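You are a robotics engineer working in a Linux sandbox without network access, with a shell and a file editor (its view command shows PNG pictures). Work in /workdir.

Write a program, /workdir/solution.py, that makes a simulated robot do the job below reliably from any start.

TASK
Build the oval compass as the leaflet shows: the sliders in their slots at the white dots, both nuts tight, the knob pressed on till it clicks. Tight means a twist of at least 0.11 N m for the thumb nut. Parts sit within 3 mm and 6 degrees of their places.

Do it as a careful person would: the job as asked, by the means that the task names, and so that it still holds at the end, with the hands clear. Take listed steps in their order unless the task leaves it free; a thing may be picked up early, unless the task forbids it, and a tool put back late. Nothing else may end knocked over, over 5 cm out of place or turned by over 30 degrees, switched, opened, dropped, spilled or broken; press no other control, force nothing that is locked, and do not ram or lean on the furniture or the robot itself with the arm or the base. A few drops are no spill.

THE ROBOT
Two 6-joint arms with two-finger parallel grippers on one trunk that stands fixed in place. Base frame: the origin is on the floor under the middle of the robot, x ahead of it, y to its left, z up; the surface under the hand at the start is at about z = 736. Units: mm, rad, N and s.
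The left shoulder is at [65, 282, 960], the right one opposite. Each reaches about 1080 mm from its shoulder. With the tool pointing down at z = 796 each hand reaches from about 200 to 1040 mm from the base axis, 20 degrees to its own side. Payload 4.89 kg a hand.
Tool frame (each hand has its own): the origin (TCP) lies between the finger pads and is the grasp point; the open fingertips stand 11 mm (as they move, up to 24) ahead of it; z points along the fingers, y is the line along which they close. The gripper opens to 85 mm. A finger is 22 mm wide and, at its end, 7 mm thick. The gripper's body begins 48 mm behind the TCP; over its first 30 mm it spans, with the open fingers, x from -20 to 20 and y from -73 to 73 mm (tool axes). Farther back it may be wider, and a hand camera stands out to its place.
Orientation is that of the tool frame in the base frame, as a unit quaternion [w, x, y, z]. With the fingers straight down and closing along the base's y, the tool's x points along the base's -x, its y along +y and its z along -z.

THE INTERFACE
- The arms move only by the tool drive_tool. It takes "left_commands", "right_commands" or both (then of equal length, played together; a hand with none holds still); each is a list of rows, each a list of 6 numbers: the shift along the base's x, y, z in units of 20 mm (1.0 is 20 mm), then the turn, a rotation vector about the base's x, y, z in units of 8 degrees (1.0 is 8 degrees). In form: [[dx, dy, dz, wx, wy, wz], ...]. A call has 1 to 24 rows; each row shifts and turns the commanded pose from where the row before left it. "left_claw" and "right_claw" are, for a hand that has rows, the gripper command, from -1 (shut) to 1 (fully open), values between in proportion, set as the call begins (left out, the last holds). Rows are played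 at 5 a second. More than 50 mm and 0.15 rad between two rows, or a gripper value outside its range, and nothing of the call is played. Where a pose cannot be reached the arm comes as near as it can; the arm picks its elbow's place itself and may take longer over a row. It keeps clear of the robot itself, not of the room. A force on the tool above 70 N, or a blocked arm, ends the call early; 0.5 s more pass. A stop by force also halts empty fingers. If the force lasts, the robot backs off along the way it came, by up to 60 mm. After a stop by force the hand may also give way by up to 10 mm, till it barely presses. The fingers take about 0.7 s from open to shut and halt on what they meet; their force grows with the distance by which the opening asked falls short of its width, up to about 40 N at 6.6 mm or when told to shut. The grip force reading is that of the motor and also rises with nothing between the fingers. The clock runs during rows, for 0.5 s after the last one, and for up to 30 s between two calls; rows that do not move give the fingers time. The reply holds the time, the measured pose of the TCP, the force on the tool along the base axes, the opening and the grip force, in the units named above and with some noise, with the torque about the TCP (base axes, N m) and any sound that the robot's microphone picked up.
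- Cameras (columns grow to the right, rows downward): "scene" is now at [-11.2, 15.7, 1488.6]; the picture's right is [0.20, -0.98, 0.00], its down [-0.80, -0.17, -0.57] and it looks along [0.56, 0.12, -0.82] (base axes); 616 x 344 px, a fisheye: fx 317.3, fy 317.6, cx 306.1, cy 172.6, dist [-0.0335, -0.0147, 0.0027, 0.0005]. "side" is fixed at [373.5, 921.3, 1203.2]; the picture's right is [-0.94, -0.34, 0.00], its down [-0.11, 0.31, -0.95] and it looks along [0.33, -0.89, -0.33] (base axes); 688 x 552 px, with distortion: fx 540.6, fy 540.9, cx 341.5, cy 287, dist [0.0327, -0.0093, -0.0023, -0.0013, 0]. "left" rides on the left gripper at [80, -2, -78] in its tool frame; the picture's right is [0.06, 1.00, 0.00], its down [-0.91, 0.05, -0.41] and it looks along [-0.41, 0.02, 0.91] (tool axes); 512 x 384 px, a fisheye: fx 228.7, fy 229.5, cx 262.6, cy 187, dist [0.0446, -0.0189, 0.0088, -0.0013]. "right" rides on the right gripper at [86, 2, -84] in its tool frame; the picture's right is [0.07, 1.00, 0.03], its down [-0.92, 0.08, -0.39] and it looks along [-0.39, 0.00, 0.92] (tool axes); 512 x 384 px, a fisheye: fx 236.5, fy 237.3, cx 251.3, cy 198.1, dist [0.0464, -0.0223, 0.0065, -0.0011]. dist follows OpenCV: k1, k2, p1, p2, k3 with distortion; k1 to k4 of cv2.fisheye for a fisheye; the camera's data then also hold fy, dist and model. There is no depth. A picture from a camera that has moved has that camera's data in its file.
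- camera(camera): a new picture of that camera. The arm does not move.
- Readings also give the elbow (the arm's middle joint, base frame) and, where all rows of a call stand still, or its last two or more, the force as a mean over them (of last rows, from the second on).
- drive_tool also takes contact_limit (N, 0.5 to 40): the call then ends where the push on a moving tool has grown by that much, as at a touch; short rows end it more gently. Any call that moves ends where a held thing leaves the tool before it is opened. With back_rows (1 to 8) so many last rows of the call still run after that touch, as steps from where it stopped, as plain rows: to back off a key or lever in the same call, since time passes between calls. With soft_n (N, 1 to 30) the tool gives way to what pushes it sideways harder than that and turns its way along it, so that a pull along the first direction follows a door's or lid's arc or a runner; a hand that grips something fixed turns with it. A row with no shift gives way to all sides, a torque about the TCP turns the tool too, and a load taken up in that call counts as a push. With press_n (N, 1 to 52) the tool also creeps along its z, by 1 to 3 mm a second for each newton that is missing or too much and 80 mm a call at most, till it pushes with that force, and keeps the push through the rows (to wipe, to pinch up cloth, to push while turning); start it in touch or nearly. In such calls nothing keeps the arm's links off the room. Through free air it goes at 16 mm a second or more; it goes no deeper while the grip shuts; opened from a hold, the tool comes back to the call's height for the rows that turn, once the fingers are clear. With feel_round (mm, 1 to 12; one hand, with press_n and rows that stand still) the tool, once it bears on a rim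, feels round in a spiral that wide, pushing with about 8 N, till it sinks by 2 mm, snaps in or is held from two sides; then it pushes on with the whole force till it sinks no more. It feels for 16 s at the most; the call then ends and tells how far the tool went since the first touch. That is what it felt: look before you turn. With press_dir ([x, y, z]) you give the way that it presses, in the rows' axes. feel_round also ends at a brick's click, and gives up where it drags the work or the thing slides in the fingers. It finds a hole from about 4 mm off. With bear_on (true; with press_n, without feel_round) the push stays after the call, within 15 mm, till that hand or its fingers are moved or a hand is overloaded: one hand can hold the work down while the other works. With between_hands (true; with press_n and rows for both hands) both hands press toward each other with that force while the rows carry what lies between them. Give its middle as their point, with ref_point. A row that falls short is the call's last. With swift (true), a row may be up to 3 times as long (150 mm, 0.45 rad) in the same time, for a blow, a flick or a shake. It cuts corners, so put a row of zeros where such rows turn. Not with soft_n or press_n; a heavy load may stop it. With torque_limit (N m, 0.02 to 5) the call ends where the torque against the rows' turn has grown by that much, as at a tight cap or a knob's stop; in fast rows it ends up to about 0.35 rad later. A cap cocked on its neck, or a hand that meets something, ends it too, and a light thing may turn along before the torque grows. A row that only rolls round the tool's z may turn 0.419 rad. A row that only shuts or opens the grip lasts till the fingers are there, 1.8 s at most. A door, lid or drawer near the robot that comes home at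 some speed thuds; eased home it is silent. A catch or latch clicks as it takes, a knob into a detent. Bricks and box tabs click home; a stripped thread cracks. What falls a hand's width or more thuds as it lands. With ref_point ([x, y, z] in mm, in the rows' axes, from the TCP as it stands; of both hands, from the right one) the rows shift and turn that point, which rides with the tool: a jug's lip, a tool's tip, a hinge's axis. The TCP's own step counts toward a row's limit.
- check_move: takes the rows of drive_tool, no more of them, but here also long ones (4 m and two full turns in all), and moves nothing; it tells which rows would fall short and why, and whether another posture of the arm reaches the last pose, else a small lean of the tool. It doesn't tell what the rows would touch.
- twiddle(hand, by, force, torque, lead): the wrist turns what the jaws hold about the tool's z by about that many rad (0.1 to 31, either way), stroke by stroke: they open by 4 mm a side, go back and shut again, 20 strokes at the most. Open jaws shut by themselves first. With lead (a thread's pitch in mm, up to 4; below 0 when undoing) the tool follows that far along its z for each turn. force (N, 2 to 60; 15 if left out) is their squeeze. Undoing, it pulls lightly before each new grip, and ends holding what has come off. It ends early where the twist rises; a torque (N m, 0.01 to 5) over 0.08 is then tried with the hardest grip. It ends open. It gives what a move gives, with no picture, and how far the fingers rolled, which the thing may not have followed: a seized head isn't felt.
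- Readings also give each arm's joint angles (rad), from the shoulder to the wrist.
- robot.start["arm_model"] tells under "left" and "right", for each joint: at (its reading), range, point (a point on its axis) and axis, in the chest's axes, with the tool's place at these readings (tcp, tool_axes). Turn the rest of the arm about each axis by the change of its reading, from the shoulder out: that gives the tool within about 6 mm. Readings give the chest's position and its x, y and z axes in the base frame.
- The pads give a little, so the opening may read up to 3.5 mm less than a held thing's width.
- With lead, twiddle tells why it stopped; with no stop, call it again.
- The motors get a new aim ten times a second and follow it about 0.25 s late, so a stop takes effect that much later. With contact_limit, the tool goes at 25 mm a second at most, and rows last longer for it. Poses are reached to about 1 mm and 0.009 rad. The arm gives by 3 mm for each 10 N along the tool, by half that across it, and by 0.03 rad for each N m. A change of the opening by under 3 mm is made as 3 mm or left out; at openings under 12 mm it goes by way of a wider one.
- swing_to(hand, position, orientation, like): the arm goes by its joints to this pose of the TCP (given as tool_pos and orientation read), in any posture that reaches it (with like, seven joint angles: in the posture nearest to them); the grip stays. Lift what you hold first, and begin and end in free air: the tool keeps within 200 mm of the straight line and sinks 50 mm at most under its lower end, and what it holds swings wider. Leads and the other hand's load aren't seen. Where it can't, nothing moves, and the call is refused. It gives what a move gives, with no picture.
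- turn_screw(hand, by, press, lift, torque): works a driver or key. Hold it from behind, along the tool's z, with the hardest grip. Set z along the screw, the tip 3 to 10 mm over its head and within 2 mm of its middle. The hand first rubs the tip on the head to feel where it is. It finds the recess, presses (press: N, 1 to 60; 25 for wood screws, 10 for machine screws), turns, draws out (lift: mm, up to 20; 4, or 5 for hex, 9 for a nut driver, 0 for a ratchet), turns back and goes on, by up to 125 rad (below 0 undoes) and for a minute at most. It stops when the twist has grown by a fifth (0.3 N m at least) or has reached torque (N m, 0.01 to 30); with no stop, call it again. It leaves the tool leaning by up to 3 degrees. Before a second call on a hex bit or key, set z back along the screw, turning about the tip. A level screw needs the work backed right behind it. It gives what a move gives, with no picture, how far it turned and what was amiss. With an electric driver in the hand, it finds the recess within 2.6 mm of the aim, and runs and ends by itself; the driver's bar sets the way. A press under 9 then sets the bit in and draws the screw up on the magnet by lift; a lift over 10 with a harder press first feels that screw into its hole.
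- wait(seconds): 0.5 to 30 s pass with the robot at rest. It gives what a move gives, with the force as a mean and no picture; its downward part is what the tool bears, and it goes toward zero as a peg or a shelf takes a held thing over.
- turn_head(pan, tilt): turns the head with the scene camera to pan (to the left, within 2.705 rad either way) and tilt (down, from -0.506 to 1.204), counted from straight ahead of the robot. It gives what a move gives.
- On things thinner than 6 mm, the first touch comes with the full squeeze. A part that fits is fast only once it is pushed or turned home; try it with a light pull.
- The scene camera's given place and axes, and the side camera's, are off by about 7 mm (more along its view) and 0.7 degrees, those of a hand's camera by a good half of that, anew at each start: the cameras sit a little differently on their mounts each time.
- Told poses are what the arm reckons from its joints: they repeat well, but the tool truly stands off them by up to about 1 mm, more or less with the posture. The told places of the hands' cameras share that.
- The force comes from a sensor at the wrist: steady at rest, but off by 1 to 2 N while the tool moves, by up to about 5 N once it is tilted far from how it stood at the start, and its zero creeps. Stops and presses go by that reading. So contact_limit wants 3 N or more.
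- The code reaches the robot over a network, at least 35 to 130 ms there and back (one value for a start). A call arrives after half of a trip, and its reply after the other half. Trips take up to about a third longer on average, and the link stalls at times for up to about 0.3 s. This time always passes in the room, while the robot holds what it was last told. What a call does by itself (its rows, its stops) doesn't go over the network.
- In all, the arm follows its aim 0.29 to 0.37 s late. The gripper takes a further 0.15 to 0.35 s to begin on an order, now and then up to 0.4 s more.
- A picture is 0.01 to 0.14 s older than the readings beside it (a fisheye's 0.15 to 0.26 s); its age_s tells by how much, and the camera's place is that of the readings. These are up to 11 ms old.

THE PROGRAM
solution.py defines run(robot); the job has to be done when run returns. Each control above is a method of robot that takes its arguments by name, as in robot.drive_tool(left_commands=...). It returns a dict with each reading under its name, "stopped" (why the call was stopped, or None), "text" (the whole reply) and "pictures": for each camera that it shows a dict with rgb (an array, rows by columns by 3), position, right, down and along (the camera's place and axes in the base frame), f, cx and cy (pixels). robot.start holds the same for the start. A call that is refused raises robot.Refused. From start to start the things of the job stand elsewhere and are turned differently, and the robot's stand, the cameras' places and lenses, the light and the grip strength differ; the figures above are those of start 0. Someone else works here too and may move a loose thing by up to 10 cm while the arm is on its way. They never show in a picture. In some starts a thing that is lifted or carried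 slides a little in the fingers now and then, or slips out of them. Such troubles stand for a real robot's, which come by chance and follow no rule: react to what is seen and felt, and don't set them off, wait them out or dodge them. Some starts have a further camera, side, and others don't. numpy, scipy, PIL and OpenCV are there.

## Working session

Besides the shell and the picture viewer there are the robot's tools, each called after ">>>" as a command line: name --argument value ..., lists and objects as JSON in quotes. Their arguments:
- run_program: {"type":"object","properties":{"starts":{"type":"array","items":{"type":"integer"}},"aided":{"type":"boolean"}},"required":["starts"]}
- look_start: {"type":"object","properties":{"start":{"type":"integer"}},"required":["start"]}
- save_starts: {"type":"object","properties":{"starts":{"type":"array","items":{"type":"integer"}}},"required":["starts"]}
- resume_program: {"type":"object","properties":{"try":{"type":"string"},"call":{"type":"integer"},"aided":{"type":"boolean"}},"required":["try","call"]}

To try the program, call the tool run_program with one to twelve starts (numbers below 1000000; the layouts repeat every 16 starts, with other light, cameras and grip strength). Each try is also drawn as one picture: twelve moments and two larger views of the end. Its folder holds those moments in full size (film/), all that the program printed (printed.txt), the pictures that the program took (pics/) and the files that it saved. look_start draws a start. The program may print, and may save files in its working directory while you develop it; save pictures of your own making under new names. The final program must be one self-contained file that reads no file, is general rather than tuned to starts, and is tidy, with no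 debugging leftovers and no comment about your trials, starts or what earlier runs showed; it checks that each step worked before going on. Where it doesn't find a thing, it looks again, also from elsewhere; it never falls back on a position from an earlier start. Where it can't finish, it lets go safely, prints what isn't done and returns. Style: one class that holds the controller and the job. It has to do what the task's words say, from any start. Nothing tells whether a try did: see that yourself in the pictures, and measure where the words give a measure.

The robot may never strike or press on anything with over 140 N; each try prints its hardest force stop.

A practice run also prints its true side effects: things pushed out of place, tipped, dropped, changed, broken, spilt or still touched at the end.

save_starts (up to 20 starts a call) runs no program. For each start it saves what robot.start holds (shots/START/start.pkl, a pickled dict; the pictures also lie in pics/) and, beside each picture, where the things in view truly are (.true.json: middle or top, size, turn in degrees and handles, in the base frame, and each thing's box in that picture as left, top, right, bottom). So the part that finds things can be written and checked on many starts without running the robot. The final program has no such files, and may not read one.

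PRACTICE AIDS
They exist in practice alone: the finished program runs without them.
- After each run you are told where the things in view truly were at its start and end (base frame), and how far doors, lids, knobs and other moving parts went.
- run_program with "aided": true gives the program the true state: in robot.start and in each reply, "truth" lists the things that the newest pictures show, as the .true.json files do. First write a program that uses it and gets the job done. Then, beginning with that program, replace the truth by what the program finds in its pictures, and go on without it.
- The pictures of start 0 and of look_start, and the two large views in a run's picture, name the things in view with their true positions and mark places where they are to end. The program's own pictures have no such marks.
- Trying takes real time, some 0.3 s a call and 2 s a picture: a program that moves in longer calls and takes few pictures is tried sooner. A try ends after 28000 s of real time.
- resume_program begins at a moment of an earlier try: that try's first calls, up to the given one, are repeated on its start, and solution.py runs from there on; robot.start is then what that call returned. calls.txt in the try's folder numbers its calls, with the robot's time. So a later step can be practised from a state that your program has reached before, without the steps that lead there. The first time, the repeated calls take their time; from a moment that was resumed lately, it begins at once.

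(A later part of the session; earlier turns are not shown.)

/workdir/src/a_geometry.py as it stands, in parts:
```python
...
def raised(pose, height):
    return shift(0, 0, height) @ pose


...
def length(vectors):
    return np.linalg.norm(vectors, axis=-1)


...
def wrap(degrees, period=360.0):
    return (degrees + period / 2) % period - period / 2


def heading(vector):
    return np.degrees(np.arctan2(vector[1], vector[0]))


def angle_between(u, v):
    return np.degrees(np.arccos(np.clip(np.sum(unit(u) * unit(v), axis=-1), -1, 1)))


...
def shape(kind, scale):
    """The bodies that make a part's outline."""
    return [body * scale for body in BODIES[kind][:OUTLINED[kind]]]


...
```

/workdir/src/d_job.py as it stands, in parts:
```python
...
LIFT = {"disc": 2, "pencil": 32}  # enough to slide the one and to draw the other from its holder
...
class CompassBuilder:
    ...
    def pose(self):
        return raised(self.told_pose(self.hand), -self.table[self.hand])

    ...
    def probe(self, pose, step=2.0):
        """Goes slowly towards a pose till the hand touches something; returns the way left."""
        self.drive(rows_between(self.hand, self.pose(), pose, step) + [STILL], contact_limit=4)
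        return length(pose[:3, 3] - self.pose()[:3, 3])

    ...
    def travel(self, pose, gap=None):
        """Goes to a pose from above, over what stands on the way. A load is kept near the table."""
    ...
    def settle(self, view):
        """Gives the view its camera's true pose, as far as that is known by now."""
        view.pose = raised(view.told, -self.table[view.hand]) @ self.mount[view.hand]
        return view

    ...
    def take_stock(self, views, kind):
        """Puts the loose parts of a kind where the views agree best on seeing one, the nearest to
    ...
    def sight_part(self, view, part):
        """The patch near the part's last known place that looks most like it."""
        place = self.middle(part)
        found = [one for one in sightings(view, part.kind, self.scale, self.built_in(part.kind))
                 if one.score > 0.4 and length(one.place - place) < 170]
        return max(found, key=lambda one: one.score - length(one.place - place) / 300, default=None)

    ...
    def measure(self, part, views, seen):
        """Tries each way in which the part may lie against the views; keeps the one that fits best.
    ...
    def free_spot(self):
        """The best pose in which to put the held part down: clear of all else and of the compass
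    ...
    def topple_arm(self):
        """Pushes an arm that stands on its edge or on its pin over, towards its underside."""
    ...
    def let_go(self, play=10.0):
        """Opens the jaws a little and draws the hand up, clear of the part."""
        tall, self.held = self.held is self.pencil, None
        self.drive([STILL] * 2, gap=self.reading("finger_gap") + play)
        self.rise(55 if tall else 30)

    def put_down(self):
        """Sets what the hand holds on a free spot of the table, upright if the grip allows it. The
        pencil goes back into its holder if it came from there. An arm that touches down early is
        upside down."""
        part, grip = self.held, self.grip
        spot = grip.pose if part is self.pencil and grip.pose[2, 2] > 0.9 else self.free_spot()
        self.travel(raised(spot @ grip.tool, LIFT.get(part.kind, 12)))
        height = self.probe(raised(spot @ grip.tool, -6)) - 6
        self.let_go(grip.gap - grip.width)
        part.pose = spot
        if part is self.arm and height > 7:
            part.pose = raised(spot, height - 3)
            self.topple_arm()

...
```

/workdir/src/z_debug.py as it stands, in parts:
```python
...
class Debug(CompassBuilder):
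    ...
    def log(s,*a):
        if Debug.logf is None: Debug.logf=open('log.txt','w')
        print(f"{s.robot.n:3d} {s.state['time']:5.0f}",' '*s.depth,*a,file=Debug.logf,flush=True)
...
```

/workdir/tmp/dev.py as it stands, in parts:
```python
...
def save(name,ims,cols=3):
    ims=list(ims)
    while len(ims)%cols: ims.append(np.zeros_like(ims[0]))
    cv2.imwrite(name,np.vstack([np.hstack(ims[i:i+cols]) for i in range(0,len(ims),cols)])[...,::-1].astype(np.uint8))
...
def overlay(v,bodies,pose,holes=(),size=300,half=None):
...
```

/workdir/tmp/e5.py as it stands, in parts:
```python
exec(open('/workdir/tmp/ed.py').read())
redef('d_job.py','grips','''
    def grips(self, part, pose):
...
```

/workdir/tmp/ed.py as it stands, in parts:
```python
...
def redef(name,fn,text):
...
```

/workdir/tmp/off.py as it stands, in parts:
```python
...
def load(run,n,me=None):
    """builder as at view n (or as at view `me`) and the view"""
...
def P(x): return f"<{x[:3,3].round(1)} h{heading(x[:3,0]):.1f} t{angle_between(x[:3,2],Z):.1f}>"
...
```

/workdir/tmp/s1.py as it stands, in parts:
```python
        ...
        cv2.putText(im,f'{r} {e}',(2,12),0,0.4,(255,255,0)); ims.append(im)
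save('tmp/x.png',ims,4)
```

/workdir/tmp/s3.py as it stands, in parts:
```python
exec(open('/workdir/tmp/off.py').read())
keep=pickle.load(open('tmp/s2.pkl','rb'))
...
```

>>> resume_program --try "043_start329" --call 363 --aided true

```text
start 329: the program ran to its end; ended at 819 s after 16 calls; force stops 0; side effects: oval pencil is still touched; picture: runs/046_start329/film.png
truly, at the start (base frame, mm): slotted disc middle [499.0, 215.0, 752.0], turned 152.0 degrees; stud slider middle [671.0, 161.0, 758.0], turned -10.0 degrees; stud slider middle [797.0, 106.0, 758.0], turned 165.0 degrees; drawing arm middle [852.0, 235.0, 753.0], turned -70.0 degrees; collared pencil middle [844.0, 54.0, 795.0], turned -71.0 degrees; thumb nut middle [524.0, 69.0, 751.0], turned -105.0 degrees; thumb nut middle [705.0, 3.0, 751.0], turned -104.0 degrees; guide knob middle [640.0, 218.0, 753.0], turned 5.0 degrees; arm rest middle [662.0, 413.0, 753.0], turned -82.0 degrees; stem cap middle [597.0, 577.0, 772.0], turned -88.0 degrees; stem cap middle [553.0, 575.0, 772.0], turned -88.0 degrees; stem cap middle [596.0, 613.0, 772.0], turned -88.0 degrees; lead tube middle [801.0, 571.0, 784.0], turned -134.0 degrees; lead tube middle [771.0, 600.0, 784.0], turned -134.0 degrees; stem cap middle [552.0, 611.0, 772.0], turned -88.0 degrees; lead tube middle [741.0, 630.0, 784.0], turned -134.0 degrees
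truly, at the end (base frame, mm): slotted disc middle [528.0, 202.0, 757.0], turned 154.0 degrees; stud slider middle [544.0, 237.0, 772.0], turned 64.0 degrees; stud slider middle [502.0, 214.0, 768.0], turned 150.0 degrees; drawing arm middle [484.0, 203.0, 769.0], turned -150.0 degrees; collared pencil middle [428.0, 163.0, 780.0], turned -125.0 degrees; thumb nut middle [543.0, 238.0, 779.0], turned -170.0 degrees; thumb nut middle [502.0, 215.0, 775.0], turned -171.0 degrees; guide knob middle [468.0, 195.0, 777.0], turned -123.0 degrees; arm rest middle [662.0, 413.0, 753.0], turned -82.0 degrees; set case middle [694.0, -426.0, 750.0], turned -84.0 degrees; set case middle [685.0, -339.0, 750.0], turned -84.0 degrees; stem cap middle [553.0, 575.0, 772.0], turned -88.0 degrees; pencil holder middle [844.0, 54.0, 762.0], turned -71.0 degrees; stem cap middle [597.0, 577.0, 772.0], turned -88.0 degrees
<[477.8 136.6  28.6] h116.7 t0.4>
[('d disc', [530.0, 199.0, 752.0], 151.0, 0), ('ng arm', [487.0, 201.0, 768.0], -153.0, 1), ('pencil', [481.0, 131.0, 798.0], -125.0, 22)]
<[477.8 136.6  28.6] h116.7 t0.4> <[487.  201.4  15.6] h-153.2 t0.3>
False <[425.7 170.   59.1] h116.7 t180.0>
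 <[425.8 169.9  71.2] h116.9 t179.7> [0.8, 0.0, 1.6] [-0.02, 0.01, 0.01] 6.0 stopped in row 12 (left hand): the force on the tool changed by as much as was asked; the commanded pose now lies on the row's line, as far along as the tool got 
[('d disc', [529.0, 199.0, 752.0], 151.0, 0), ('ng arm', [487.0, 202.0, 768.0], -153.0, 1), ('pencil', [429.0, 164.0, 782.0], -125.0, 22)]
0 <[425.9 169.9  71.1] h116.9 t179.7> [0.3, 0.0, 2.1] [0.01, -0.03, 0.0] 6.0 stopped in row 3 (left hand): the force on the tool changed by as much as was asked; the commanded pose now lies on the row's line, as far along as the tool got 
1 <[425.9 170.3  70.9] h116.9 t179.7> [1.0, 0.3, 2.1] [0.0, -0.06, 0.01] 6.0 stopped in row 3 (left hand): the force on the tool changed by as much as was asked; the commanded pose now lies on the row's line, as far along as the tool got 
2 <[424.3 170.5  68.1] h116.9 t179.9> [-0.6, 0.2, 3.3] [0.0, 0.09, 0.0] 6.0  
3 <[424.4 170.3  68.4] h116.9 t179.9> [0.8, 0.9, 2.2] [-0.06, 0.0, 0.01] 6.0 stopped in row 3 (left hand): the force on the tool changed by as much as was asked; the commanded pose now lies on the row's line, as far along as the tool got 
4 <[424.7 169.8  68.5] h116.9 t179.9> [1.0, 0.6, 2.1] [-0.02, 0.02, 0.0] 6.0 stopped in row 3 (left hand): the force on the tool changed by as much as was asked; the commanded pose now lies on the row's line, as far along as the tool got 
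5 <[425.2 169.   68.4] h116.9 t179.9> [0.7, 0.7, 2.8] [-0.04, 0.0, 0.01] 6.0 stopped in row 3 (left hand): the force on the tool changed by as much as was asked; the commanded pose now lies on the row's line, as far along as the tool got 
 <[425.1 168.9  68.4] h116.9 t179.9> [0.2, 0.3, 2.8] [-0.01, -0.04, 0.01] 6.0 stopped in row 3 (left hand): the force on the tool changed by as much as was asked; the commanded pose now lies on the row's line, as far along as the tool got 
[('d disc', [528.0, 202.0, 757.0], 154.0, 5), ('ng arm', [484.0, 203.0, 769.0], -150.0, 6), ('pencil', [428.0, 163.0, 780.0], -125.0, 22)]
```

```bash
cd /workdir && cat > tmp/a.py <<'EOF'
exec(open('/workdir/tmp/off.py').read())
import re
ims=[]
for f in sorted(glob.glob('runs/043*/log.txt'))+sorted(glob.glob('runs/042*/log.txt')):
    run=f.split('/')[1]; s=open(f).read()
    for m in re.finditer(r'((?:.* fit .*\n){3}).*see_held \(v(\d+)\) -> None pencil',s):
        n=int(m.group(2)); b,v=load(run,n)
        ms=re.findall(r'(\d\.\d\d)\) \n',m.group(1))
        im=overlay(v,shape('pencil',b.scale),b.pencil.pose,size=240,half=65)
        cv2.putText(im,f'{run[-3:]} {n} '+' '.join(ms),(2,232),0,0.45,(255,255,0)); ims.append(im)
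save('tmp/x.png',ims[:18],6)
EOF
python tmp/a.py
```

```text
(no output)
```

View /workdir/tmp/x.png

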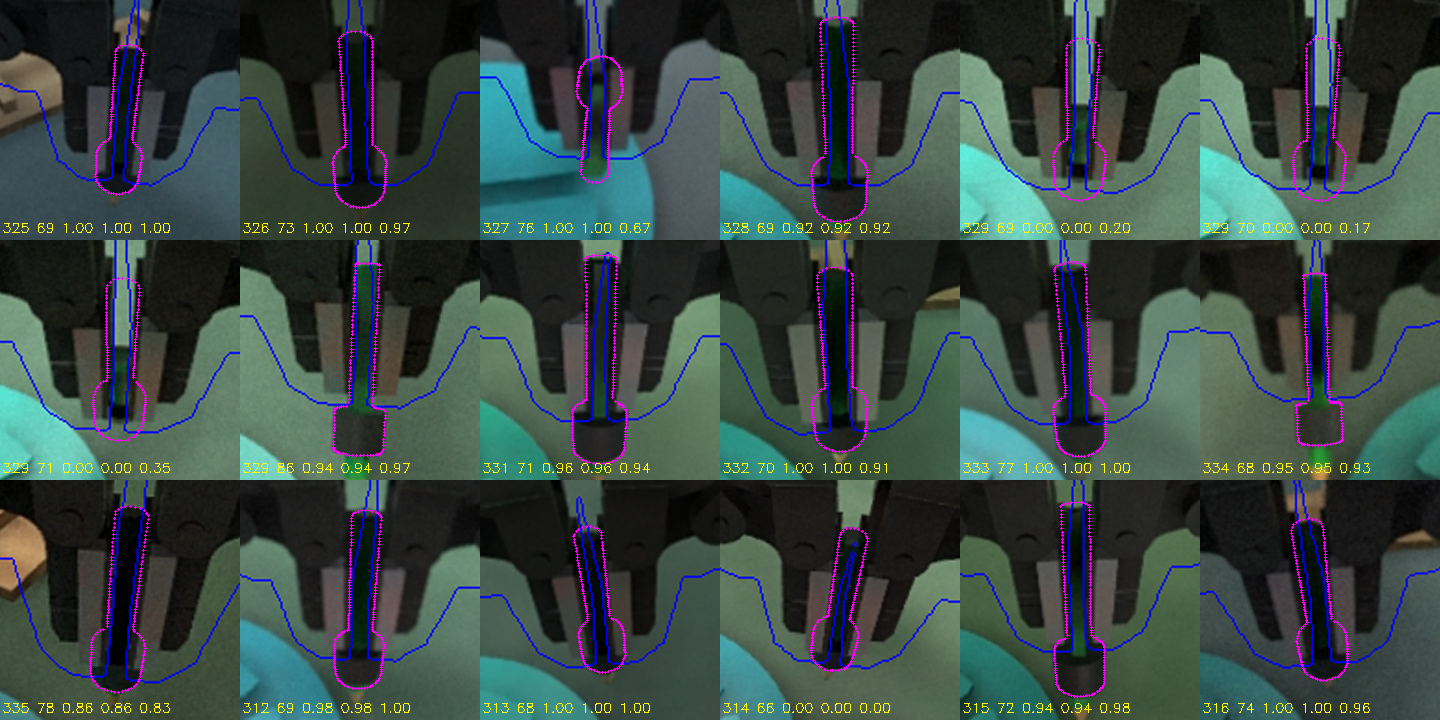

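```bash
cd /workdir && cat > tmp/e.py <<'EOF'
exec(open('/workdir/tmp/ed.py').read())
redef('d_job.py','put_down','''
    def lower(self, pose):
        """Lowers the held part towards a pose; returns how far over it the part touched down."""
        self.travel(raised(pose @ self.grip.tool, LIFT.get(self.held.kind, 12)))
        return self.probe(raised(pose @ self.grip.tool, -6)) - 6

    def put_down(self):
        """Sets what the hand holds on a free spot of the table, upright if the grip allows it. The
        pencil goes back into its holder if it can. An arm that touches down early is upside down."""
        part, grip, spot = self.held, self.grip, self.grip.pose
        height = self.lower(spot) if part is self.pencil and spot[2, 2] > 0.9 else np.inf
        if height > 3.5:
            spot = self.free_spot()
            height = self.lower(spot)
        self.let_go(grip.gap - grip.width)
        part.pose = spot
        if part is self.arm and height > 7:
            part.pose = raised(spot, height - 3)
            self.topple_arm()
''')
EOF
python tmp/e.py; ./mk.sh; awk 'length>104' src/[a-d]*.py
cat > tmp/reg.py <<'EOF'
# arm measurement + survey regression against the logs
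exec(open('/workdir/tmp/off.py').read())
import re,sys,time
fs=sorted(glob.glob('runs/03[056]*/log.txt')+glob.glob('runs/04[23]*/log.txt'))[int(sys.argv[1])::2]
for f in fs:
    run=f.split('/')[1]; s=open(f).read(); out=[]; p0=None
    for m in list(re.finditer(r'measure \(arm, \(v(\d+), v(\d+)\).*-> True arm <\[(.*?)\] h(\S+) t(\S+?)>',s))[:2]:
        pair=int(m[1]),int(m[2]); old=np.array(m[3].split(),float); p0=old if p0 is None else p0
        b,_=load(run,pair[0]); vs=[load(run,n)[1] for n in pair]
        seen=[b.sight_part(v,b.arm) for v in vs]; ok=all(seen) and b.measure(b.arm,vs,seen)
        d=length(b.arm.pose[:3,3]-old); dh=wrap(heading(b.arm.pose[:3,0])-float(m[4])); dt=angle_between(b.arm.pose[:3,2],Z)-float(m[5])
        out.append('ok' if ok and d<0.7 and abs(dh)<1 and abs(dt)<2 else f'DIFF {pair} {ok} {P(b.arm.pose)} was {old} {m[4]} {m[5]}')
    if p0 is not None:
        b,_=load(run,17); vs=[b.settle(load(run,n)[1]) for n in range(8)]; was=b.arm.pose
        t=time.time(); b.take_stock(vs,'arm')
        out.append('survey %.0f (was %.0f) %.1fs'%(length((b.arm.pose[:3,3]-p0)[:2]),-1 if was is None else length((was[:3,3]-p0)[:2]),time.time()-t))
    print(run[-3:],*out,flush=True)
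EOF
(python tmp/reg.py 0 > tmp/r0.txt 2>&1 & python tmp/reg.py 1 > tmp/r1.txt 2>&1; wait); cat tmp/r0.txt tmp/r1.txt
```

```text
1952 solution.py
200 ok survey 6 (was 6) 3.2s
202
206
209 ok ok survey 0 (was 0) 2.5s
211 ok survey 1 (was 1) 2.1s
213
217 ok survey 8 (was 8) 2.1s
300 ok ok survey 7 (was 7) 2.1s
302 ok survey 8 (was 8) 1.7s
304 ok survey 8 (was 8) 3.1s
306 ok survey 3 (was 3) 1.8s
308 ok ok survey 4 (was 4) 2.4s
310 ok ok survey 14 (was 14) 1.8s
312 ok ok survey 2 (was 2) 2.6s
314 ok survey 2 (was 2) 2.3s
316 ok ok survey 6 (was 6) 3.1s
318 ok survey 8 (was 8) 2.4s
320 ok survey 2 (was 2) 2.6s
322 ok ok survey 8 (was 8) 2.6s
324 ok ok survey 18 (was 18) 2.6s
326 ok ok survey 15 (was 15) 2.4s
328 ok ok survey 18 (was 18) 2.7s
330 ok ok survey 7 (was 7) 2.8s
332 ok ok survey 12 (was 12) 2.5s
334 ok survey 3 (was 3) 2.0s
201 ok ok survey 1 (was 1) 1.7s
203 ok ok survey 4 (was 4) 2.2s
208 ok survey 1 (was 1) 2.0s
210 ok ok survey 2 (was 2) 2.3s
212 ok ok survey 17 (was 17) 2.4s
214 ok ok survey 13 (was 13) 2.1s
218 ok survey 1 (was 1) 2.5s
301 ok ok survey 12 (was 12) 3.6s
303 ok ok survey 18 (was 18) 2.1s
305 ok ok survey 0 (was 0) 2.5s
307 ok survey 2 (was 2) 2.5s
309 ok survey 1 (was 1) 2.9s
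311 ok ok survey 9 (was 9) 2.6s
313 ok survey 1 (was 1) 3.5s
315 ok ok survey 4 (was 4) 3.0s
317 ok ok survey 10 (was 10) 3.3s
319 ok ok survey 5 (was 5) 2.1s
321 ok ok survey 1 (was 1) 2.5s
323 ok survey 2 (was 2) 1.6s
325 ok survey 1 (was 1) 2.8s
327 ok ok survey 4 (was 4) 2.1s
329 ok survey 1 (was 1) 2.2s
331 DIFF (17, 18) True <[769.8  -3.7   5.1] h-92.1 t3.2> was [770.8  -3.7   5.1] -92.1 11.5 ok survey 4 (was 4) 2.4s
333 ok ok survey 6 (was 6) 2.4s
335 ok ok survey 9 (was 9) 2.1s
```

>>> run_program --starts '[336,337,338,339,340,341,342,343,344,345,346,347]'

```text
start 336: the program ran to its end; ended at 897 s after 401 calls; force stops 0; side effects: none; picture: runs/047_start336/film.png
truly, at the start (base frame, mm): slotted disc middle [915.0, 199.0, 744.0], turned -2.0 degrees; stud slider middle [778.0, 159.0, 751.0], turned -134.0 degrees; stud slider middle [506.0, 56.0, 751.0], turned 107.0 degrees; drawing arm middle [604.0, 100.0, 745.0], turned -100.0 degrees; collared pencil middle [904.0, 25.0, 792.0], turned -118.0 degrees; thumb nut middle [817.0, -25.0, 743.0], turned 115.0 degrees; thumb nut middle [631.0, -87.0, 743.0], turned -121.0 degrees; guide knob middle [686.0, 127.0, 745.0], turned -164.0 degrees; stem cap middle [719.0, 476.0, 762.0], turned -87.0 degrees; set case middle [725.0, -381.0, 740.0], turned -89.0 degrees; stem cap middle [717.0, 512.0, 762.0], turned -87.0 degrees; stem cap middle [763.0, 478.0, 762.0], turned -87.0 degrees; stem cap middle [715.0, 548.0, 762.0], turned -87.0 degrees; arm rest middle [786.0, 323.0, 744.0], turned -80.0 degrees; stem cap middle [761.0, 514.0, 762.0], turned -87.0 degrees; peg block middle [739.0, 513.0, 747.0], turned -87.0 degrees
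truly, at the end (base frame, mm): slotted disc middle [703.0, 49.0, 744.0], turned 57.0 degrees; stud slider middle [739.0, 26.0, 759.0], turned 145.0 degrees; stud slider middle [721.0, 76.0, 759.0], turned -124.0 degrees; drawing arm middle [712.0, 99.0, 762.0], turned 110.0 degrees; collared pencil middle [686.0, 172.0, 776.0], turned -107.0 degrees; thumb nut middle [739.0, 26.0, 768.0], turned -138.0 degrees; thumb nut middle [721.0, 76.0, 767.0], turned 3.0 degrees; guide knob middle [705.0, 117.0, 772.0], turned 144.0 degrees; stem cap middle [715.0, 548.0, 762.0], turned -87.0 degrees; stem cap middle [717.0, 512.0, 762.0], turned -87.0 degrees; stem cap middle [719.0, 476.0, 762.0], turned -87.0 degrees; set case middle [717.0, -488.0, 740.0], turned -89.0 degrees; peg block middle [739.0, 513.0, 747.0], turned -87.0 degrees; stem cap middle [759.0, 550.0, 762.0], turned -87.0 degrees; stem cap middle [761.0, 514.0, 762.0], turned -87.0 degrees; stem cap middle [763.0, 478.0, 762.0], turned -87.0 degrees
The compass is built.
views 73 real 779 cpu 29

start 337: the program ran to its end; ended at 901 s after 419 calls; force stops 0; side effects: none; picture: runs/047_start337/film.png
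truly, at the start (base frame, mm): slotted disc middle [811.0, 299.0, 745.0], turned 167.0 degrees; stud slider middle [670.0, 244.0, 751.0], turned 150.0 degrees; stud slider middle [674.0, -80.0, 751.0], turned 0.0 degrees; drawing arm middle [611.0, 103.0, 745.0], turned -84.0 degrees; collared pencil middle [931.0, 15.0, 791.0], turned -58.0 degrees; thumb nut middle [730.0, 70.0, 744.0], turned -17.0 degrees; thumb nut middle [898.0, 117.0, 744.0], turned 171.0 degrees; guide knob middle [787.0, 79.0, 746.0], turned -45.0 degrees; stem cap middle [622.0, 541.0, 763.0], turned -84.0 degrees; stem cap middle [666.0, 545.0, 763.0], turned -84.0 degrees; arm rest middle [683.0, 425.0, 745.0], turned -53.0 degrees; stem cap middle [618.0, 576.0, 763.0], turned -84.0 degrees; stem cap middle [662.0, 581.0, 763.0], turned -84.0 degrees; peg block middle [640.0, 579.0, 748.0], turned -84.0 degrees; stem cap middle [615.0, 612.0, 763.0], turned -84.0 degrees; stem cap middle [658.0, 617.0, 763.0], turned -84.0 degrees
truly, at the end (base frame, mm): slotted disc middle [628.0, 149.0, 745.0], turned 166.0 degrees; stud slider middle [638.0, 190.0, 759.0], turned -107.0 degrees; stud slider middle [599.0, 157.0, 759.0], turned -16.0 degrees; drawing arm middle [580.0, 142.0, 762.0], turned -141.0 degrees; collared pencil middle [521.0, 96.0, 776.0], turned -59.0 degrees; thumb nut middle [599.0, 157.0, 767.0], turned 173.0 degrees; thumb nut middle [638.0, 190.0, 767.0], turned 3.0 degrees; guide knob middle [566.0, 131.0, 772.0], turned 98.0 degrees; stem cap middle [622.0, 541.0, 763.0], turned -84.0 degrees; stem cap middle [618.0, 576.0, 763.0], turned -84.0 degrees; stem cap middle [615.0, 612.0, 763.0], turned -84.0 degrees; stem cap middle [666.0, 545.0, 763.0],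 turned -84.0 degrees; stem cap middle [662.0, 581.0, 763.0], turned -84.0 degrees; peg block middle [640.0, 579.0, 748.0], turned -84.0 degrees; stem cap middle [658.0, 617.0, 763.0], turned -84.0 degrees; arm rest middle [683.0, 425.0, 745.0], turned -53.0 degrees
The compass is built.
views 78 real 772 cpu 34

start 338: the program ran to its end; ended at 957 s after 431 calls; force stops 0; side effects: none; picture: runs/047_start338/film.png
truly, at the start (base frame, mm): slotted disc middle [912.0, 114.0, 755.0], turned -94.0 degrees; stud slider middle [769.0, -45.0, 761.0], turned 61.0 degrees; stud slider middle [711.0, -157.0, 761.0], turned 137.0 degrees; drawing arm middle [662.0, 82.0, 755.0], turned -150.0 degrees; collared pencil middle [1048.0, -105.0, 802.0], turned -90.0 degrees; thumb nut middle [807.0, -86.0, 754.0], turned 167.0 degrees; thumb nut middle [902.0, -179.0, 754.0], turned -63.0 degrees; guide knob middle [788.0, 30.0, 756.0], turned 55.0 degrees; set case middle [726.0, -456.0, 751.0], turned -100.0 degrees; arm rest middle [849.0, 299.0, 756.0], turned -83.0 degrees; stem cap middle [790.0, 419.0, 773.0], turned -56.0 degrees; stem cap middle [770.0, 449.0, 773.0], turned -56.0 degrees; stem cap middle [750.0, 479.0, 773.0], turned -56.0 degrees; stem cap middle [827.0, 444.0, 773.0], turned -56.0 degrees; peg block middle [788.0, 461.0, 758.0], turned -56.0 degrees; stem cap middle [807.0, 473.0, 773.0], turned -56.0 degrees
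truly, at the end (base frame, mm): slotted disc middle [680.0, 49.0, 755.0], turned -65.0 degrees; stud slider middle [641.0, 31.0, 770.0], turned 23.0 degrees; stud slider middle [693.0, 20.0, 770.0], turned 114.0 degrees; drawing arm middle [716.0, 15.0, 772.0], turned -12.0 degrees; collared pencil middle [792.0, -1.0, 787.0], turned -104.0 degrees; thumb nut middle [641.0, 31.0, 778.0], turned 149.0 degrees; thumb nut middle [693.0, 20.0, 778.0], turned -103.0 degrees; guide knob middle [734.0, 11.0, 782.0], turned 126.0 degrees; stem cap middle [750.0, 479.0, 773.0], turned -56.0 degrees; set case middle [726.0, -456.0, 751.0], turned -100.0 degrees; set case middle [740.0, -563.0, 751.0], turned -93.0 degrees; stem cap middle [770.0, 449.0, 773.0], turned -56.0 degrees; stem cap middle [787.0, 503.0, 773.0], turned -56.0 degrees; stem cap middle [790.0, 419.0, 773.0], turned -56.0 degrees; peg block middle [788.0, 461.0, 758.0], turned -56.0 degrees; stem cap middle [807.0, 473.0, 773.0], turned -56.0 degrees
disc: the jaws did not close on the arm
disc: the arm left the fingers
The compass is built.
views 77 real 844 cpu 33

start 339: the program ran to its end; ended at 876 s after 405 calls; force stops 0; side effects: none; picture: runs/047_start339/film.png
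truly, at the start (base frame, mm): slotted disc middle [802.0, 49.0, 755.0], turned -11.0 degrees; stud slider middle [557.0, -118.0, 761.0], turned 166.0 degrees; stud slider middle [733.0, -264.0, 761.0], turned 156.0 degrees; drawing arm middle [802.0, 256.0, 755.0], turned -27.0 degrees; collared pencil middle [916.0, -240.0, 798.0], turned -104.0 degrees; thumb nut middle [834.0, -201.0, 754.0], turned 91.0 degrees; thumb nut middle [710.0, -307.0, 754.0], turned -65.0 degrees; guide knob middle [576.0, -285.0, 756.0], turned -22.0 degrees; set case middle [677.0, -559.0, 752.0], turned -105.0 degrees; stem cap middle [723.0, 363.0, 774.0], turned -74.0 degrees; stem cap middle [714.0, 397.0, 774.0], turned -74.0 degrees; stem cap middle [766.0, 375.0, 774.0], turned -74.0 degrees; stem cap middle [704.0, 432.0, 774.0], turned -74.0 degrees; arm rest middle [841.0, 175.0, 757.0], turned -107.0 degrees; peg block middle [735.0, 403.0, 759.0], turned -74.0 degrees; stem cap middle [756.0, 409.0, 774.0], turned -74.0 degrees
truly, at the end (base frame, mm): slotted disc middle [704.0, -5.0, 755.0], turned -3.0 degrees; stud slider middle [703.0, -44.0, 769.0], turned -93.0 degrees; stud slider middle [733.0, -6.0, 769.0], turned 177.0 degrees; drawing arm middle [747.0, 11.0, 771.0], turned 51.0 degrees; collared pencil middle [792.0, 65.0, 784.0], turned -95.0 degrees; thumb nut middle [703.0, -44.0, 776.0], turned -5.0 degrees; thumb nut middle [733.0, -6.0, 776.0], turned -160.0 degrees; guide knob middle [758.0, 24.0, 780.0], turned -144.0 degrees; set case middle [677.0, -559.0, 752.0], turned -105.0 degrees; stem cap middle [704.0, 432.0, 774.0], turned -74.0 degrees; set case middle [678.0, -662.0, 752.0], turned -92.0 degrees; stem cap middle [714.0, 397.0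, 774.0], turned -74.0 degrees; stem cap middle [746.0, 444.0, 774.0], turned -74.0 degrees; stem cap middle [723.0, 363.0, 774.0], turned -74.0 degrees; peg block middle [735.0, 403.0, 759.0], turned -74.0 degrees; stem cap middle [756.0, 409.0, 774.0], turned -74.0 degrees
The compass is built.
views 72 real 753 cpu 27

start 340: the program ran to its end; ended at 1071 s after 455 calls; force stops 0; side effects: none; picture: runs/047_start340/film.png
truly, at the start (base frame, mm): slotted disc middle [929.0, 183.0, 746.0], turned -69.0 degrees; stud slider middle [893.0, 20.0, 752.0], turned 40.0 degrees; stud slider middle [849.0, -106.0, 752.0], turned 139.0 degrees; drawing arm middle [738.0, 336.0, 753.0], turned -74.0 degrees; collared pencil middle [1024.0, -67.0, 787.0], turned -5.0 degrees; thumb nut middle [797.0, 109.0, 745.0], turned -39.0 degrees; thumb nut middle [827.0, 16.0, 745.0], turned -56.0 degrees; guide knob middle [886.0, -51.0, 747.0], turned 83.0 degrees; set case middle [807.0, -383.0, 743.0], turned -90.0 degrees; set case middle [808.0, -470.0, 743.0], turned -90.0 degrees; arm rest middle [793.0, 417.0, 747.0], turned -62.0 degrees
truly, at the end (base frame, mm): slotted disc middle [683.0, 98.0, 746.0], turned -66.0 degrees; stud slider middle [649.0, 83.0, 759.0], turned 24.0 degrees; stud slider middle [695.0, 73.0, 759.0], turned -68.0 degrees; drawing arm middle [715.0, 68.0, 761.0], turned -13.0 degrees; collared pencil middle [782.0, 54.0, 774.0], turned 18.0 degrees; thumb nut middle [649.0, 83.0, 766.0], turned -128.0 degrees; thumb nut middle [695.0, 73.0, 766.0], turned -149.0 degrees; guide knob middle [731.0, 65.0, 770.0], turned 121.0 degrees; set case middle [808.0, -470.0, 743.0], turned -90.0 degrees; arm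 rest middle [793.0, 417.0, 747.0], turned -62.0 degrees
first slider: the slider left the fingers
knob: the jaws did not close on the knob
The compass is built.
views 84 real 885 cpu 36

start 341: the program ran to its end; ended at 867 s after 406 calls; force stops 0; side effects: none; picture: runs/047_start341/film.png
truly, at the start (base frame, mm): slotted disc middle [708.0, 170.0, 747.0], turned 75.0 degrees; stud slider middle [675.0, -106.0, 754.0], turned 128.0 degrees; stud slider middle [536.0, -68.0, 754.0], turned -170.0 degrees; drawing arm middle [892.0, 179.0, 748.0], turned -90.0 degrees; collared pencil middle [844.0, -90.0, 791.0], turned -107.0 degrees; thumb nut middle [852.0, 48.0, 746.0], turned 0.0 degrees; thumb nut middle [708.0, -32.0, 746.0], turned -162.0 degrees; guide knob middle [865.0, -1.0, 748.0], turned 77.0 degrees; arm rest middle [744.0, 351.0, 748.0], turned -101.0 degrees; stem cap middle [626.0, 458.0, 767.0], turned -40.0 degrees; set case middle [698.0, -433.0, 745.0], turned -70.0 degrees; stem cap middle [654.0, 492.0, 767.0], turned -40.0 degrees; stem cap middle [598.0, 482.0, 767.0], turned -40.0 degrees; stem cap middle [626.0, 515.0, 767.0], turned -40.0 degrees; stem cap middle [571.0, 505.0, 767.0], turned -40.0 degrees; peg block middle [612.0, 498.0, 752.0], turned -40.0 degrees
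truly, at the end (base frame, mm): slotted disc middle [658.0, 124.0, 747.0], turned 80.0 degrees; stud slider middle [697.0, 118.0, 761.0], turned 170.0 degrees; stud slider middle [664.0, 153.0, 761.0], turned -100.0 degrees; drawing arm middle [649.0, 170.0, 764.0], turned 133.0 degrees; collared pencil middle [601.0, 222.0, 777.0], turned -77.0 degrees; thumb nut middle [697.0, 118.0, 769.0], turned 6.0 degrees; thumb nut middle [664.0, 153.0, 769.0], turned -179.0 degrees; guide knob middle [637.0, 182.0, 773.0], turned 27.0 degrees; stem cap middle [571.0, 505.0, 767.0], turned -40.0 degrees; stem cap middle [599.0, 538.0, 767.0], turned -40.0 degrees; stem cap middle [598.0, 482.0, 767.0], turned -40.0 degrees; stem cap middle [626.0, 515.0, 767.0], turned -40.0 degrees; stem cap middle [626.0, 458.0, 767.0], turned -40.0 degrees; peg block middle [612.0, 498.0, 752.0], turned -40.0 degrees; stem cap middle [654.0, 492.0, 767.0], turned -40.0 degrees; set case middle [698.0, -433.0, 745.0], turned -70.0 degrees
The compass is built.
views 74 real 750 cpu 30

start 342: the program ran to its end; ended at 879 s after 401 calls; force stops 0; side effects: none; picture: runs/047_start342/film.png
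truly, at the start (base frame, mm): slotted disc middle [811.0, 50.0, 755.0], turned -11.0 degrees; stud slider middle [571.0, -112.0, 761.0], turned 165.0 degrees; stud slider middle [629.0, -62.0, 761.0], turned -48.0 degrees; drawing arm middle [856.0, 54.0, 772.0], turned 7.0 degrees; collared pencil middle [866.0, -135.0, 803.0], turned -109.0 degrees; thumb nut middle [688.0, -79.0, 754.0], turned 180.0 degrees; thumb nut middle [711.0, -137.0, 754.0], turned 169.0 degrees; guide knob middle [700.0, 4.0, 756.0], turned -11.0 degrees; arm rest middle [777.0, 290.0, 755.0], turned -109.0 degrees; stem cap middle [642.0, 441.0, 773.0], turned -97.0 degrees; stem cap middle [598.0, 446.0, 773.0], turned -97.0 degrees; set case middle [680.0, -486.0, 751.0], turned -89.0 degrees; stem cap middle [646.0, 476.0, 773.0], turned -97.0 degrees; stem cap middle [603.0, 482.0, 773.0], turned -97.0 degrees; peg block middle [624.0, 479.0, 758.0], turned -97.0 degrees; stem cap middle [651.0, 512.0, 773.0], turned -97.0 degrees
truly, at the end (base frame, mm): slotted disc middle [656.0, 52.0, 755.0], turned -13.0 degrees; stud slider middle [687.0, 45.0, 770.0], turned 167.0 degrees; stud slider middle [647.0, 10.0, 770.0], turned 77.0 degrees; drawing arm middle [706.0, 61.0, 773.0], turned 40.0 degrees; collared pencil middle [766.0, 111.0, 787.0], turned -95.0 degrees; thumb nut middle [647.0, 10.0, 778.0], turned 81.0 degrees; thumb nut middle [687.0, 45.0, 778.0], turned 76.0 degrees; guide knob middle [721.0, 73.0, 783.0], turned -25.0 degrees; stem cap middle [607.0, 518.0, 773.0], turned -97.0 degrees; stem cap middle [603.0, 482.0, 773.0], turned -97.0 degrees; stem cap middle [598.0, 446.0, 773.0], turned -97.0 degrees; stem cap middle [646.0, 476.0, 773.0], turned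 -97.0 degrees; peg block middle [624.0, 479.0, 758.0], turned -97.0 degrees; stem cap middle [642.0, 441.0, 773.0], turned -97.0 degrees; set case middle [682.0, -573.0, 751.0], turned -89.0 degrees; set case middle [680.0, -486.0, 751.0], turned -89.0 degrees
knob: the knob left the fingers
The compass is built.
views 75 real 756 cpu 33

start 343: the program ran to its end; ended at 1007 s after 443 calls; force stops 0; side effects: none; picture: runs/047_start343/film.png
truly, at the start (base frame, mm): slotted disc middle [881.0, -47.0, 748.0], turned 151.0 degrees; stud slider middle [840.0, -321.0, 755.0], turned -75.0 degrees; stud slider middle [661.0, -180.0, 755.0], turned -137.0 degrees; drawing arm middle [771.0, 12.0, 758.0], turned 152.0 degrees; collared pencil middle [949.0, -315.0, 794.0], turned -83.0 degrees; thumb nut middle [836.0, -230.0, 747.0], turned -112.0 degrees; thumb nut middle [1005.0, -148.0, 747.0], turned 57.0 degrees; guide knob middle [888.0, -315.0, 749.0], turned -86.0 degrees; set case middle [754.0, -603.0, 745.0], turned -89.0 degrees; set case middle [725.0, -702.0, 745.0], turned -81.0 degrees
truly, at the end (base frame, mm): slotted disc middle [737.0, -28.0, 748.0], turned 164.0 degrees; stud slider middle [707.0, -19.0, 763.0], turned -16.0 degrees; stud slider middle [749.0, 11.0, 763.0], turned -108.0 degrees; drawing arm middle [688.0, -34.0, 765.0], turned -143.0 degrees; collared pencil middle [629.0, -80.0, 779.0], turned -33.0 degrees; thumb nut middle [707.0, -19.0, 771.0], turned 44.0 degrees; thumb nut middle [749.0, 11.0, 771.0], turned -147.0 degrees; guide knob middle [674.0, -45.0, 775.0], turned -18.0 degrees; set case middle [754.0, -603.0, 745.0], turned -89.0 degrees; set case middle [725.0, -702.0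, 745.0], turned -81.0 degrees
The compass is built.
views 78 real 828 cpu 32

start 344: the program ran to its end; ended at 939 s after 424 calls; force stops 0; side effects: none; picture: runs/047_start344/film.png
truly, at the start (base frame, mm): slotted disc middle [846.0, 107.0, 743.0], turned -137.0 degrees; stud slider middle [869.0, -54.0, 750.0], turned 35.0 degrees; stud slider middle [699.0, -215.0, 750.0], turned 33.0 degrees; drawing arm middle [750.0, 104.0, 747.0], turned -77.0 degrees; collared pencil middle [928.0, -157.0, 790.0], turned -78.0 degrees; thumb nut middle [772.0, -56.0, 742.0], turned 144.0 degrees; thumb nut middle [802.0, -182.0, 742.0], turned -51.0 degrees; guide knob middle [588.0, 65.0, 744.0], turned 87.0 degrees; set case middle [650.0, -448.0, 740.0], turned -84.0 degrees; set case middle [662.0, -549.0, 740.0], turned -95.0 degrees; case lid middle [873.0, -487.0, 742.0], turned -94.0 degrees
truly, at the end (base frame, mm): slotted disc middle [707.0, 51.0, 743.0], turned -134.0 degrees; stud slider middle [677.0, 81.0, 758.0], turned -47.0 degrees; stud slider middle [685.0, 29.0, 758.0], turned 43.0 degrees; drawing arm middle [688.0, 6.0, 761.0], turned -82.0 degrees; collared pencil middle [699.0, -70.0, 775.0], turned -42.0 degrees; thumb nut middle [677.0, 81.0, 766.0], turned 121.0 degrees; thumb nut middle [685.0, 29.0, 766.0], turned -65.0 degrees; guide knob middle [691.0, -12.0, 770.0], turned 140.0 degrees; set case middle [662.0, -549.0, 740.0], turned -95.0 degrees; set case middle [650.0, -448.0, 740.0], turned -84.0 degrees; stem cap middle [691.0, 479.0, 762.0], turned -131.0 degrees; stem cap middle [714.0, 506.0, 762.0], turned -131.0 degrees; stem cap middle [738.0, 533.0, 762.0], turned -131.0 degrees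; stem cap middle [724.0, 450.0, 762.0], turned -131.0 degrees; peg block middle [731.0, 492.0, 747.0], turned -131.0 degrees; stem cap middle [748.0, 477.0, 762.0], turned -131.0 degrees
disc: the jaws did not close on the arm
The compass is built.
views 78 real 808 cpu 36

start 345: the program ran to its end; ended at 316 s after 156 calls; force stops 0; side effects: none; picture: runs/047_start345/film.png
truly, at the start (base frame, mm): slotted disc middle [499.0, 215.0, 752.0], turned 152.0 degrees; stud slider middle [671.0, 161.0, 758.0], turned -10.0 degrees; stud slider middle [797.0, 106.0, 758.0], turned 165.0 degrees; drawing arm middle [852.0, 235.0, 753.0], turned -70.0 degrees; collared pencil middle [844.0, 54.0, 795.0], turned -71.0 degrees; thumb nut middle [524.0, 69.0, 751.0], turned -105.0 degrees; thumb nut middle [705.0, 3.0, 751.0], turned -104.0 degrees; guide knob middle [640.0, 218.0, 753.0], turned 5.0 degrees; arm rest middle [662.0, 413.0, 753.0], turned -82.0 degrees; stem cap middle [597.0, 577.0, 772.0], turned -88.0 degrees; stem cap middle [553.0, 575.0, 772.0], turned -88.0 degrees; stem cap middle [596.0, 613.0, 772.0], turned -88.0 degrees; stem cap middle [552.0, 611.0, 772.0], turned -88.0 degrees; peg block middle [574.0, 612.0, 757.0], turned -88.0 degrees; lead tube middle [771.0, 600.0, 784.0], turned -134.0 degrees; stem cap middle [595.0, 649.0, 772.0], turned -88.0 degrees
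truly, at the end (base frame, mm): slotted disc middle [518.0, 150.0, 752.0], turned 153.0 degrees; stud slider middle [455.0, 300.0, 758.0], turned 60.0 degrees; stud slider middle [797.0, 106.0, 758.0], turned 165.0 degrees; drawing arm middle [852.0, 235.0, 753.0], turned -70.0 degrees; collared pencil middle [844.0, 54.0, 795.0], turned -71.0 degrees; thumb nut middle [524.0, 65.0, 751.0], turned -100.0 degrees; thumb nut middle [705.0, 3.0, 751.0], turned -104.0 degrees; guide knob middle [640.0, 218.0, 753.0], turned 5.0 degrees; stem cap middle [553.0, 575.0, 772.0], turned -88.0 degrees; stem cap middle [552.0, 611.0, 772.0], turned -88.0 degrees; stem cap middle [551.0, 647.0, 772.0], turned -88.0 degrees; stem cap middle [597.0, 577.0, 772.0], turned -88.0 degrees; stem cap middle [596.0, 613.0, 772.0], turned -88.0 degrees; peg block middle [574.0, 612.0, 757.0], turned -88.0 degrees; stem cap middle [595.0, 649.0, 772.0], turned -88.0 degrees; arm rest middle [662.0, 413.0, 753.0], turned -82.0 degrees
first slider: the slider is not in its slot
first slider: a move ended early: out of reach
first slider: a move ended early: out of reach
first slider: a move ended early: out of reach
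first slider: a move ended early: out of reach
first slider: a move ended early: out of reach
first slider: a move ended early: out of reach
first slider: a move ended early: out of reach
first slider: a move ended early: out of reach
first slider: a move ended early: out of reach
first slider: a move ended early: out of reach
first slider: a move ended early: out of reach
first slider: a move ended early: out of reach
Not done: first slider, second slider, arm, first nut, second nut, knob, pencil
views 45 real 243 cpu 16

start 346: the program ran to its end; ended at 867 s after 404 calls; force stops 0; side effects: none; picture: runs/047_start346/film.png
truly, at the start (base frame, mm): slotted disc middle [820.0, 2.0, 750.0], turned -106.0 degrees; stud slider middle [758.0, -121.0, 756.0], turned -167.0 degrees; stud slider middle [757.0, -229.0, 756.0], turned -90.0 degrees; drawing arm middle [775.0, 212.0, 750.0], turned 152.0 degrees; collared pencil middle [834.0, -122.0, 793.0], turned -103.0 degrees; thumb nut middle [572.0, -34.0, 749.0], turned 83.0 degrees; thumb nut middle [655.0, -34.0, 749.0], turned 163.0 degrees; guide knob middle [636.0, -85.0, 751.0], turned -173.0 degrees; set case middle [640.0, -447.0, 747.0], turned -93.0 degrees; set case middle [591.0, -562.0, 747.0], turned -86.0 degrees
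truly, at the end (base frame, mm): slotted disc middle [680.0, 74.0, 750.0], turned -109.0 degrees; stud slider middle [644.0, 86.0, 763.0], turned 160.0 degrees; stud slider middle [672.0, 47.0, 763.0], turned -110.0 degrees; drawing arm middle [683.0, 29.0, 766.0], turned -55.0 degrees; collared pencil middle [724.0, -28.0, 779.0], turned -99.0 degrees; thumb nut middle [672.0, 47.0, 771.0], turned -166.0 degrees; thumb nut middle [644.0, 86.0, 771.0], turned -51.0 degrees; guide knob middle [693.0, 15.0, 775.0], turned -68.0 degrees; set case middle [591.0, -562.0, 747.0], turned -86.0 degrees; set case middle [640.0, -447.0, 747.0], turned -93.0 degrees; peg block middle [689.0, 513.0, 754.0], turned -92.0 degrees; lead tube middle [802.0, 419.0, 780.0], turned -74.0 degrees
second nut: the jaws did not close on the nut
The compass is built.
views 76 real 743 cpu 29

start 347: the program ran to its end; ended at 833 s after 387 calls; force stops 0; side effects: none; picture: runs/047_start347/film.png
truly, at the start (base frame, mm): slotted disc middle [814.0, 137.0, 749.0], turned -135.0 degrees; stud slider middle [774.0, -172.0, 755.0], turned -129.0 degrees; stud slider middle [588.0, -128.0, 755.0], turned 103.0 degrees; drawing arm middle [769.0, -5.0, 754.0], turned -92.0 degrees; collared pencil middle [938.0, -41.0, 796.0], turned -109.0 degrees; thumb nut middle [730.0, -16.0, 748.0], turned -155.0 degrees; thumb nut middle [843.0, -72.0, 748.0], turned -149.0 degrees; guide knob middle [584.0, 19.0, 750.0], turned 52.0 degrees; stem cap middle [627.0, 476.0, 767.0], turned -123.0 degrees; stem cap middle [590.0, 500.0, 767.0], turned -123.0 degrees; arm rest middle [802.0, 364.0, 749.0], turned -93.0 degrees; stem cap middle [647.0, 506.0, 767.0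], turned -123.0 degrees; stem cap middle [610.0, 530.0, 767.0], turned -123.0 degrees; set case middle [747.0, -406.0, 745.0], turned -92.0 degrees; peg block middle [628.0, 518.0, 752.0], turned -123.0 degrees
truly, at the end (base frame, mm): slotted disc middle [653.0, 132.0, 749.0], turned -119.0 degrees; stud slider middle [617.0, 153.0, 764.0], turned 149.0 degrees; stud slider middle [638.0, 105.0, 764.0], turned 58.0 degrees; drawing arm middle [647.0, 82.0, 766.0], turned -67.0 degrees; collared pencil middle [678.0, 12.0, 781.0], turned -94.0 degrees; thumb nut middle [617.0, 153.0, 772.0], turned -175.0 degrees; thumb nut middle [638.0, 105.0, 772.0], turned -166.0 degrees; guide knob middle [654.0, 65.0, 776.0], turned 91.0 degrees; stem cap middle [590.0, 500.0, 767.0], turned -123.0 degrees; stem cap middle [610.0, 530.0, 767.0], turned -123.0 degrees; stem cap middle [630.0, 560.0, 767.0], turned -123.0 degrees; stem cap middle [627.0, 476.0, 767.0], turned -123.0 degrees; stem cap middle [647.0, 506.0, 767.0], turned -123.0 degrees; peg block middle [628.0, 518.0, 752.0], turned -123.0 degrees; stem cap middle [666.0, 536.0, 767.0], turned -123.0 degrees; lead tube middle [776.0, 482.0, 778.0], turned -31.0 degrees
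first slider: the jaws did not close on the slider
The compass is built.
views 75 real 734 cpu 33
```

```bash
cd /workdir && tmp/lg 047_start345 88 122 "fit |sight_part|align|probe" 170 | sed -E 's/\(sight.*\)\)\)//' | tail -42; tail -5 runs/047_start345/log.txt | cut -c1-160; sed -n '117,119p' runs/047_start345/calls.txt | cut -c1-300
```

```text
 89 195 snap v35 right <[406.5 137.9 180.2] h135.2 t160.3>
 91 199 snap v36 right <[615.7 132.4 102.] h107.2 t160.2>
 91 199 see_disc (v36) -> True disc <[530.2 173.8 0.] h152.1 t0.0>
 91 199 calibrate (right) -> None [2.51 3.06 5.94] [0.05 0.28 0.31] table 744.96 k 0.9539 
 91 199 best_work_place () -> <[530.2 173.8 0.] h152.1 t0.0> 
 91 199 lay_out_disc () -> None 
 93 205 snap v37 right <[661.5 254.2 136.1] h-145.7 t162.6>
 95 208 snap v38 right <[726.1 201.9 85.4] h-145.4 t176.1>
 95 208 measure (slider, (v37, v38),  -> True slider <[670.6 160.6 0.] h169.7 t0.0>
 95 208 choose_grip (slider, <[562.1 234.1 7.6] h62.1 t0.0>, 6) -> (right, grip(lean 0 cost 0.0 direct True at [0. 0. 11.])) 
 97 214 drive 11 c4 <[670.4 160.7 34.8] h170.0 t179.8> F [-0.2, -0.3, 0.2] M 0.02 gap 17.3 
 98 216 drive 2 0 {} <[670.4 160.7 34.7] h170.0 t179.8> F [-0.3, -0.3, 0.0] M 0.02 gap 5.1 
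 98 216 grasp (slider, grip(lean 0 cost 0.0 direct True at [0.3 -0. 10.7])) -> None 
101 222 snap v39 right <[553.5 246.2 76.9] h-118.2 t179.7>
101 222 see_disc (v39) -> True disc <[530.1 173.6 -0.] h152.0 t0.0>
101 222 see_held (v39) -> None slider <[553.5 246.7 42.9] h-118.2 t0.8>
103 226 drive 5 c4 <[562.7 233.9 53.8] h-118.3 t179.4> F [-0.2, -0.8, 0.2] M 0.0 gap 5.1 
106 232 drive 10 c4 <[562.1 233.6 42.4] h-118.0 t179.4> F [-0.4, -0.9, 3.1] M 0.02 gap 5.1 
106 232 insert (<[562.3 233.7 41.7] h-118.1 t179.5>, 7.63) -> True 
108 236 drive 2 0 {} <[561.9 233.4 40.7] h-118.0 t179.4> F [-0.3, -0.1, 0.0] M 0.0 gap 14.7 
109 239 drive 12 c4 <[548.3 207.8 41.4] h-118.0 t179.4> F [0.6, 1.1, 1.2] M 0.01 gap 14.7 
113 244 snap v40 right <[587.3 243.4 89.3] h-138.1 t179.7>
113 244 see_disc (v40) -> True disc <[517.4 151.4 0.] h152.5 t0.0>
115 247 snap v41 right <[584.6 202.1 119.1] h-157.7 t180.0>
115 247 see_disc (v41) -> True disc <[518.3 150.1 -0.] h152.9 t0.0>
115 247 see_slider (v41, slider, <[0. -40. 8.] h-90.0 t0.0>) -> False slider <[545.8 204.3 7.6] h62.8 t0.0>(22.65) disc h152.9
117 250 snap v42 right <[586.9 243.2 88.6] h-138.1 t179.8>
117 250 see_disc (v42) -> True disc <[518.3 150.3 -0.] h152.8 t0.0>
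117 250 see_slider (v42, slider, <[0. -40. 8.] h-90.0 t0.0>) -> False slider <[548.5 208.6 7.6] h62.7 t0.0>(27.50) disc h152.8
117 250 fit_slider (0) RAISED the slider is not in its slot
119 253 recover () -> None 
121 256 snap v43 right <[537.8 313. 134.4] h-137.5 t165.9>
146   299  recover () RAISED a move ended early: out of reach
148   301  recover () RAISED a move ended early: out of reach
150   303  recover () RAISED a move ended early: out of reach
152   306  recover () RAISED a move ended early: out of reach
154   308  recover () RAISED a move ended early: out of reach
117 250.0 s camera
118 251.7 s drive_tool
119 253.4 s drive_tool
```

```bash
cd /workdir && tmp/lg 047_start345 120 134 "fit |sight_part|align|probe" 170 | sed -E 's/\(sight.*\)\)\)//' ; sed -n '105,110p' runs/047_start345/calls.txt | tr '\n' ';'; grep -hE "drive 2 0 \{\}" runs/04[237]*/log.txt | awk '{print $NF}' | wc -l; for f in runs/0[34]*/log.txt; do grep -A1 "insert.*True" $f | grep -E "drive 2 0 \{\}" | awk -v f=$f '$NF>7{print f,$NF}'; done; grep -hB1 "did not close" runs/04[237]*/log.txt | grep "drive 2 0" | awk '{printf "%s ", $NF}'
```

```text
121 256 snap v43 right <[537.8 313. 134.4] h-137.5 t165.9>
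123 259 snap v44 right <[600.2 260.5 88.1] h-137.4 t179.7>
123 259 measure (slider, (v43, v44),  -> True slider <[549. 208.5 7.6] h65.5 t0.0>
123 259 choose_grip (slider, <[549.4 211. 7.6] h62.8 t0.0>, 6) -> (right, grip(lean 0 cost 0.0 direct False at [0. 0. 11.])) 
125 266 drive 11 c4 <[549.1 208.4 42.2] h-114.3 t179.8> F [-0.2, -0.3, 0.2] M 0.03 gap 18.2 
126 267 drive 2 0 {} <[549.1 208.3 42.2] h-114.2 t179.6> F [-0.2, -0.1, 0.3] M 0.01 gap 5.1 
126 267 grasp (slider, grip(lean 0 cost 0.0 direct False at [-0.1 0. 10.6])) -> None 
127 269 free_spot () -> <[455. 300. 0.] h60.0 t0.0> 
129 275 drive 10 c4 <[455. 300.5 34.5] h-119.9 t179.6> F [-0.2, -0.5, 1.6] M 0.03 gap 5.1 TOUCH
131 279 put_down () -> None 
132 282 fit_slider (0) RAISED a move ended early: out of reach
134 285 recover () RAISED a move ended early: out of reach
105 229.7 s drive_tool;106 232.4 s drive_tool;107 234.0 s drive_tool;108 235.5 s drive_tool;109 238.6 s drive_tool;110 240.2 s drive_tool;507
runs/047_start345/log.txt 14.7
0.0 0.0 0.0 0.0 5.6 0.0 0.0 0.0 0.0 12.0 0.0 0.0 
```

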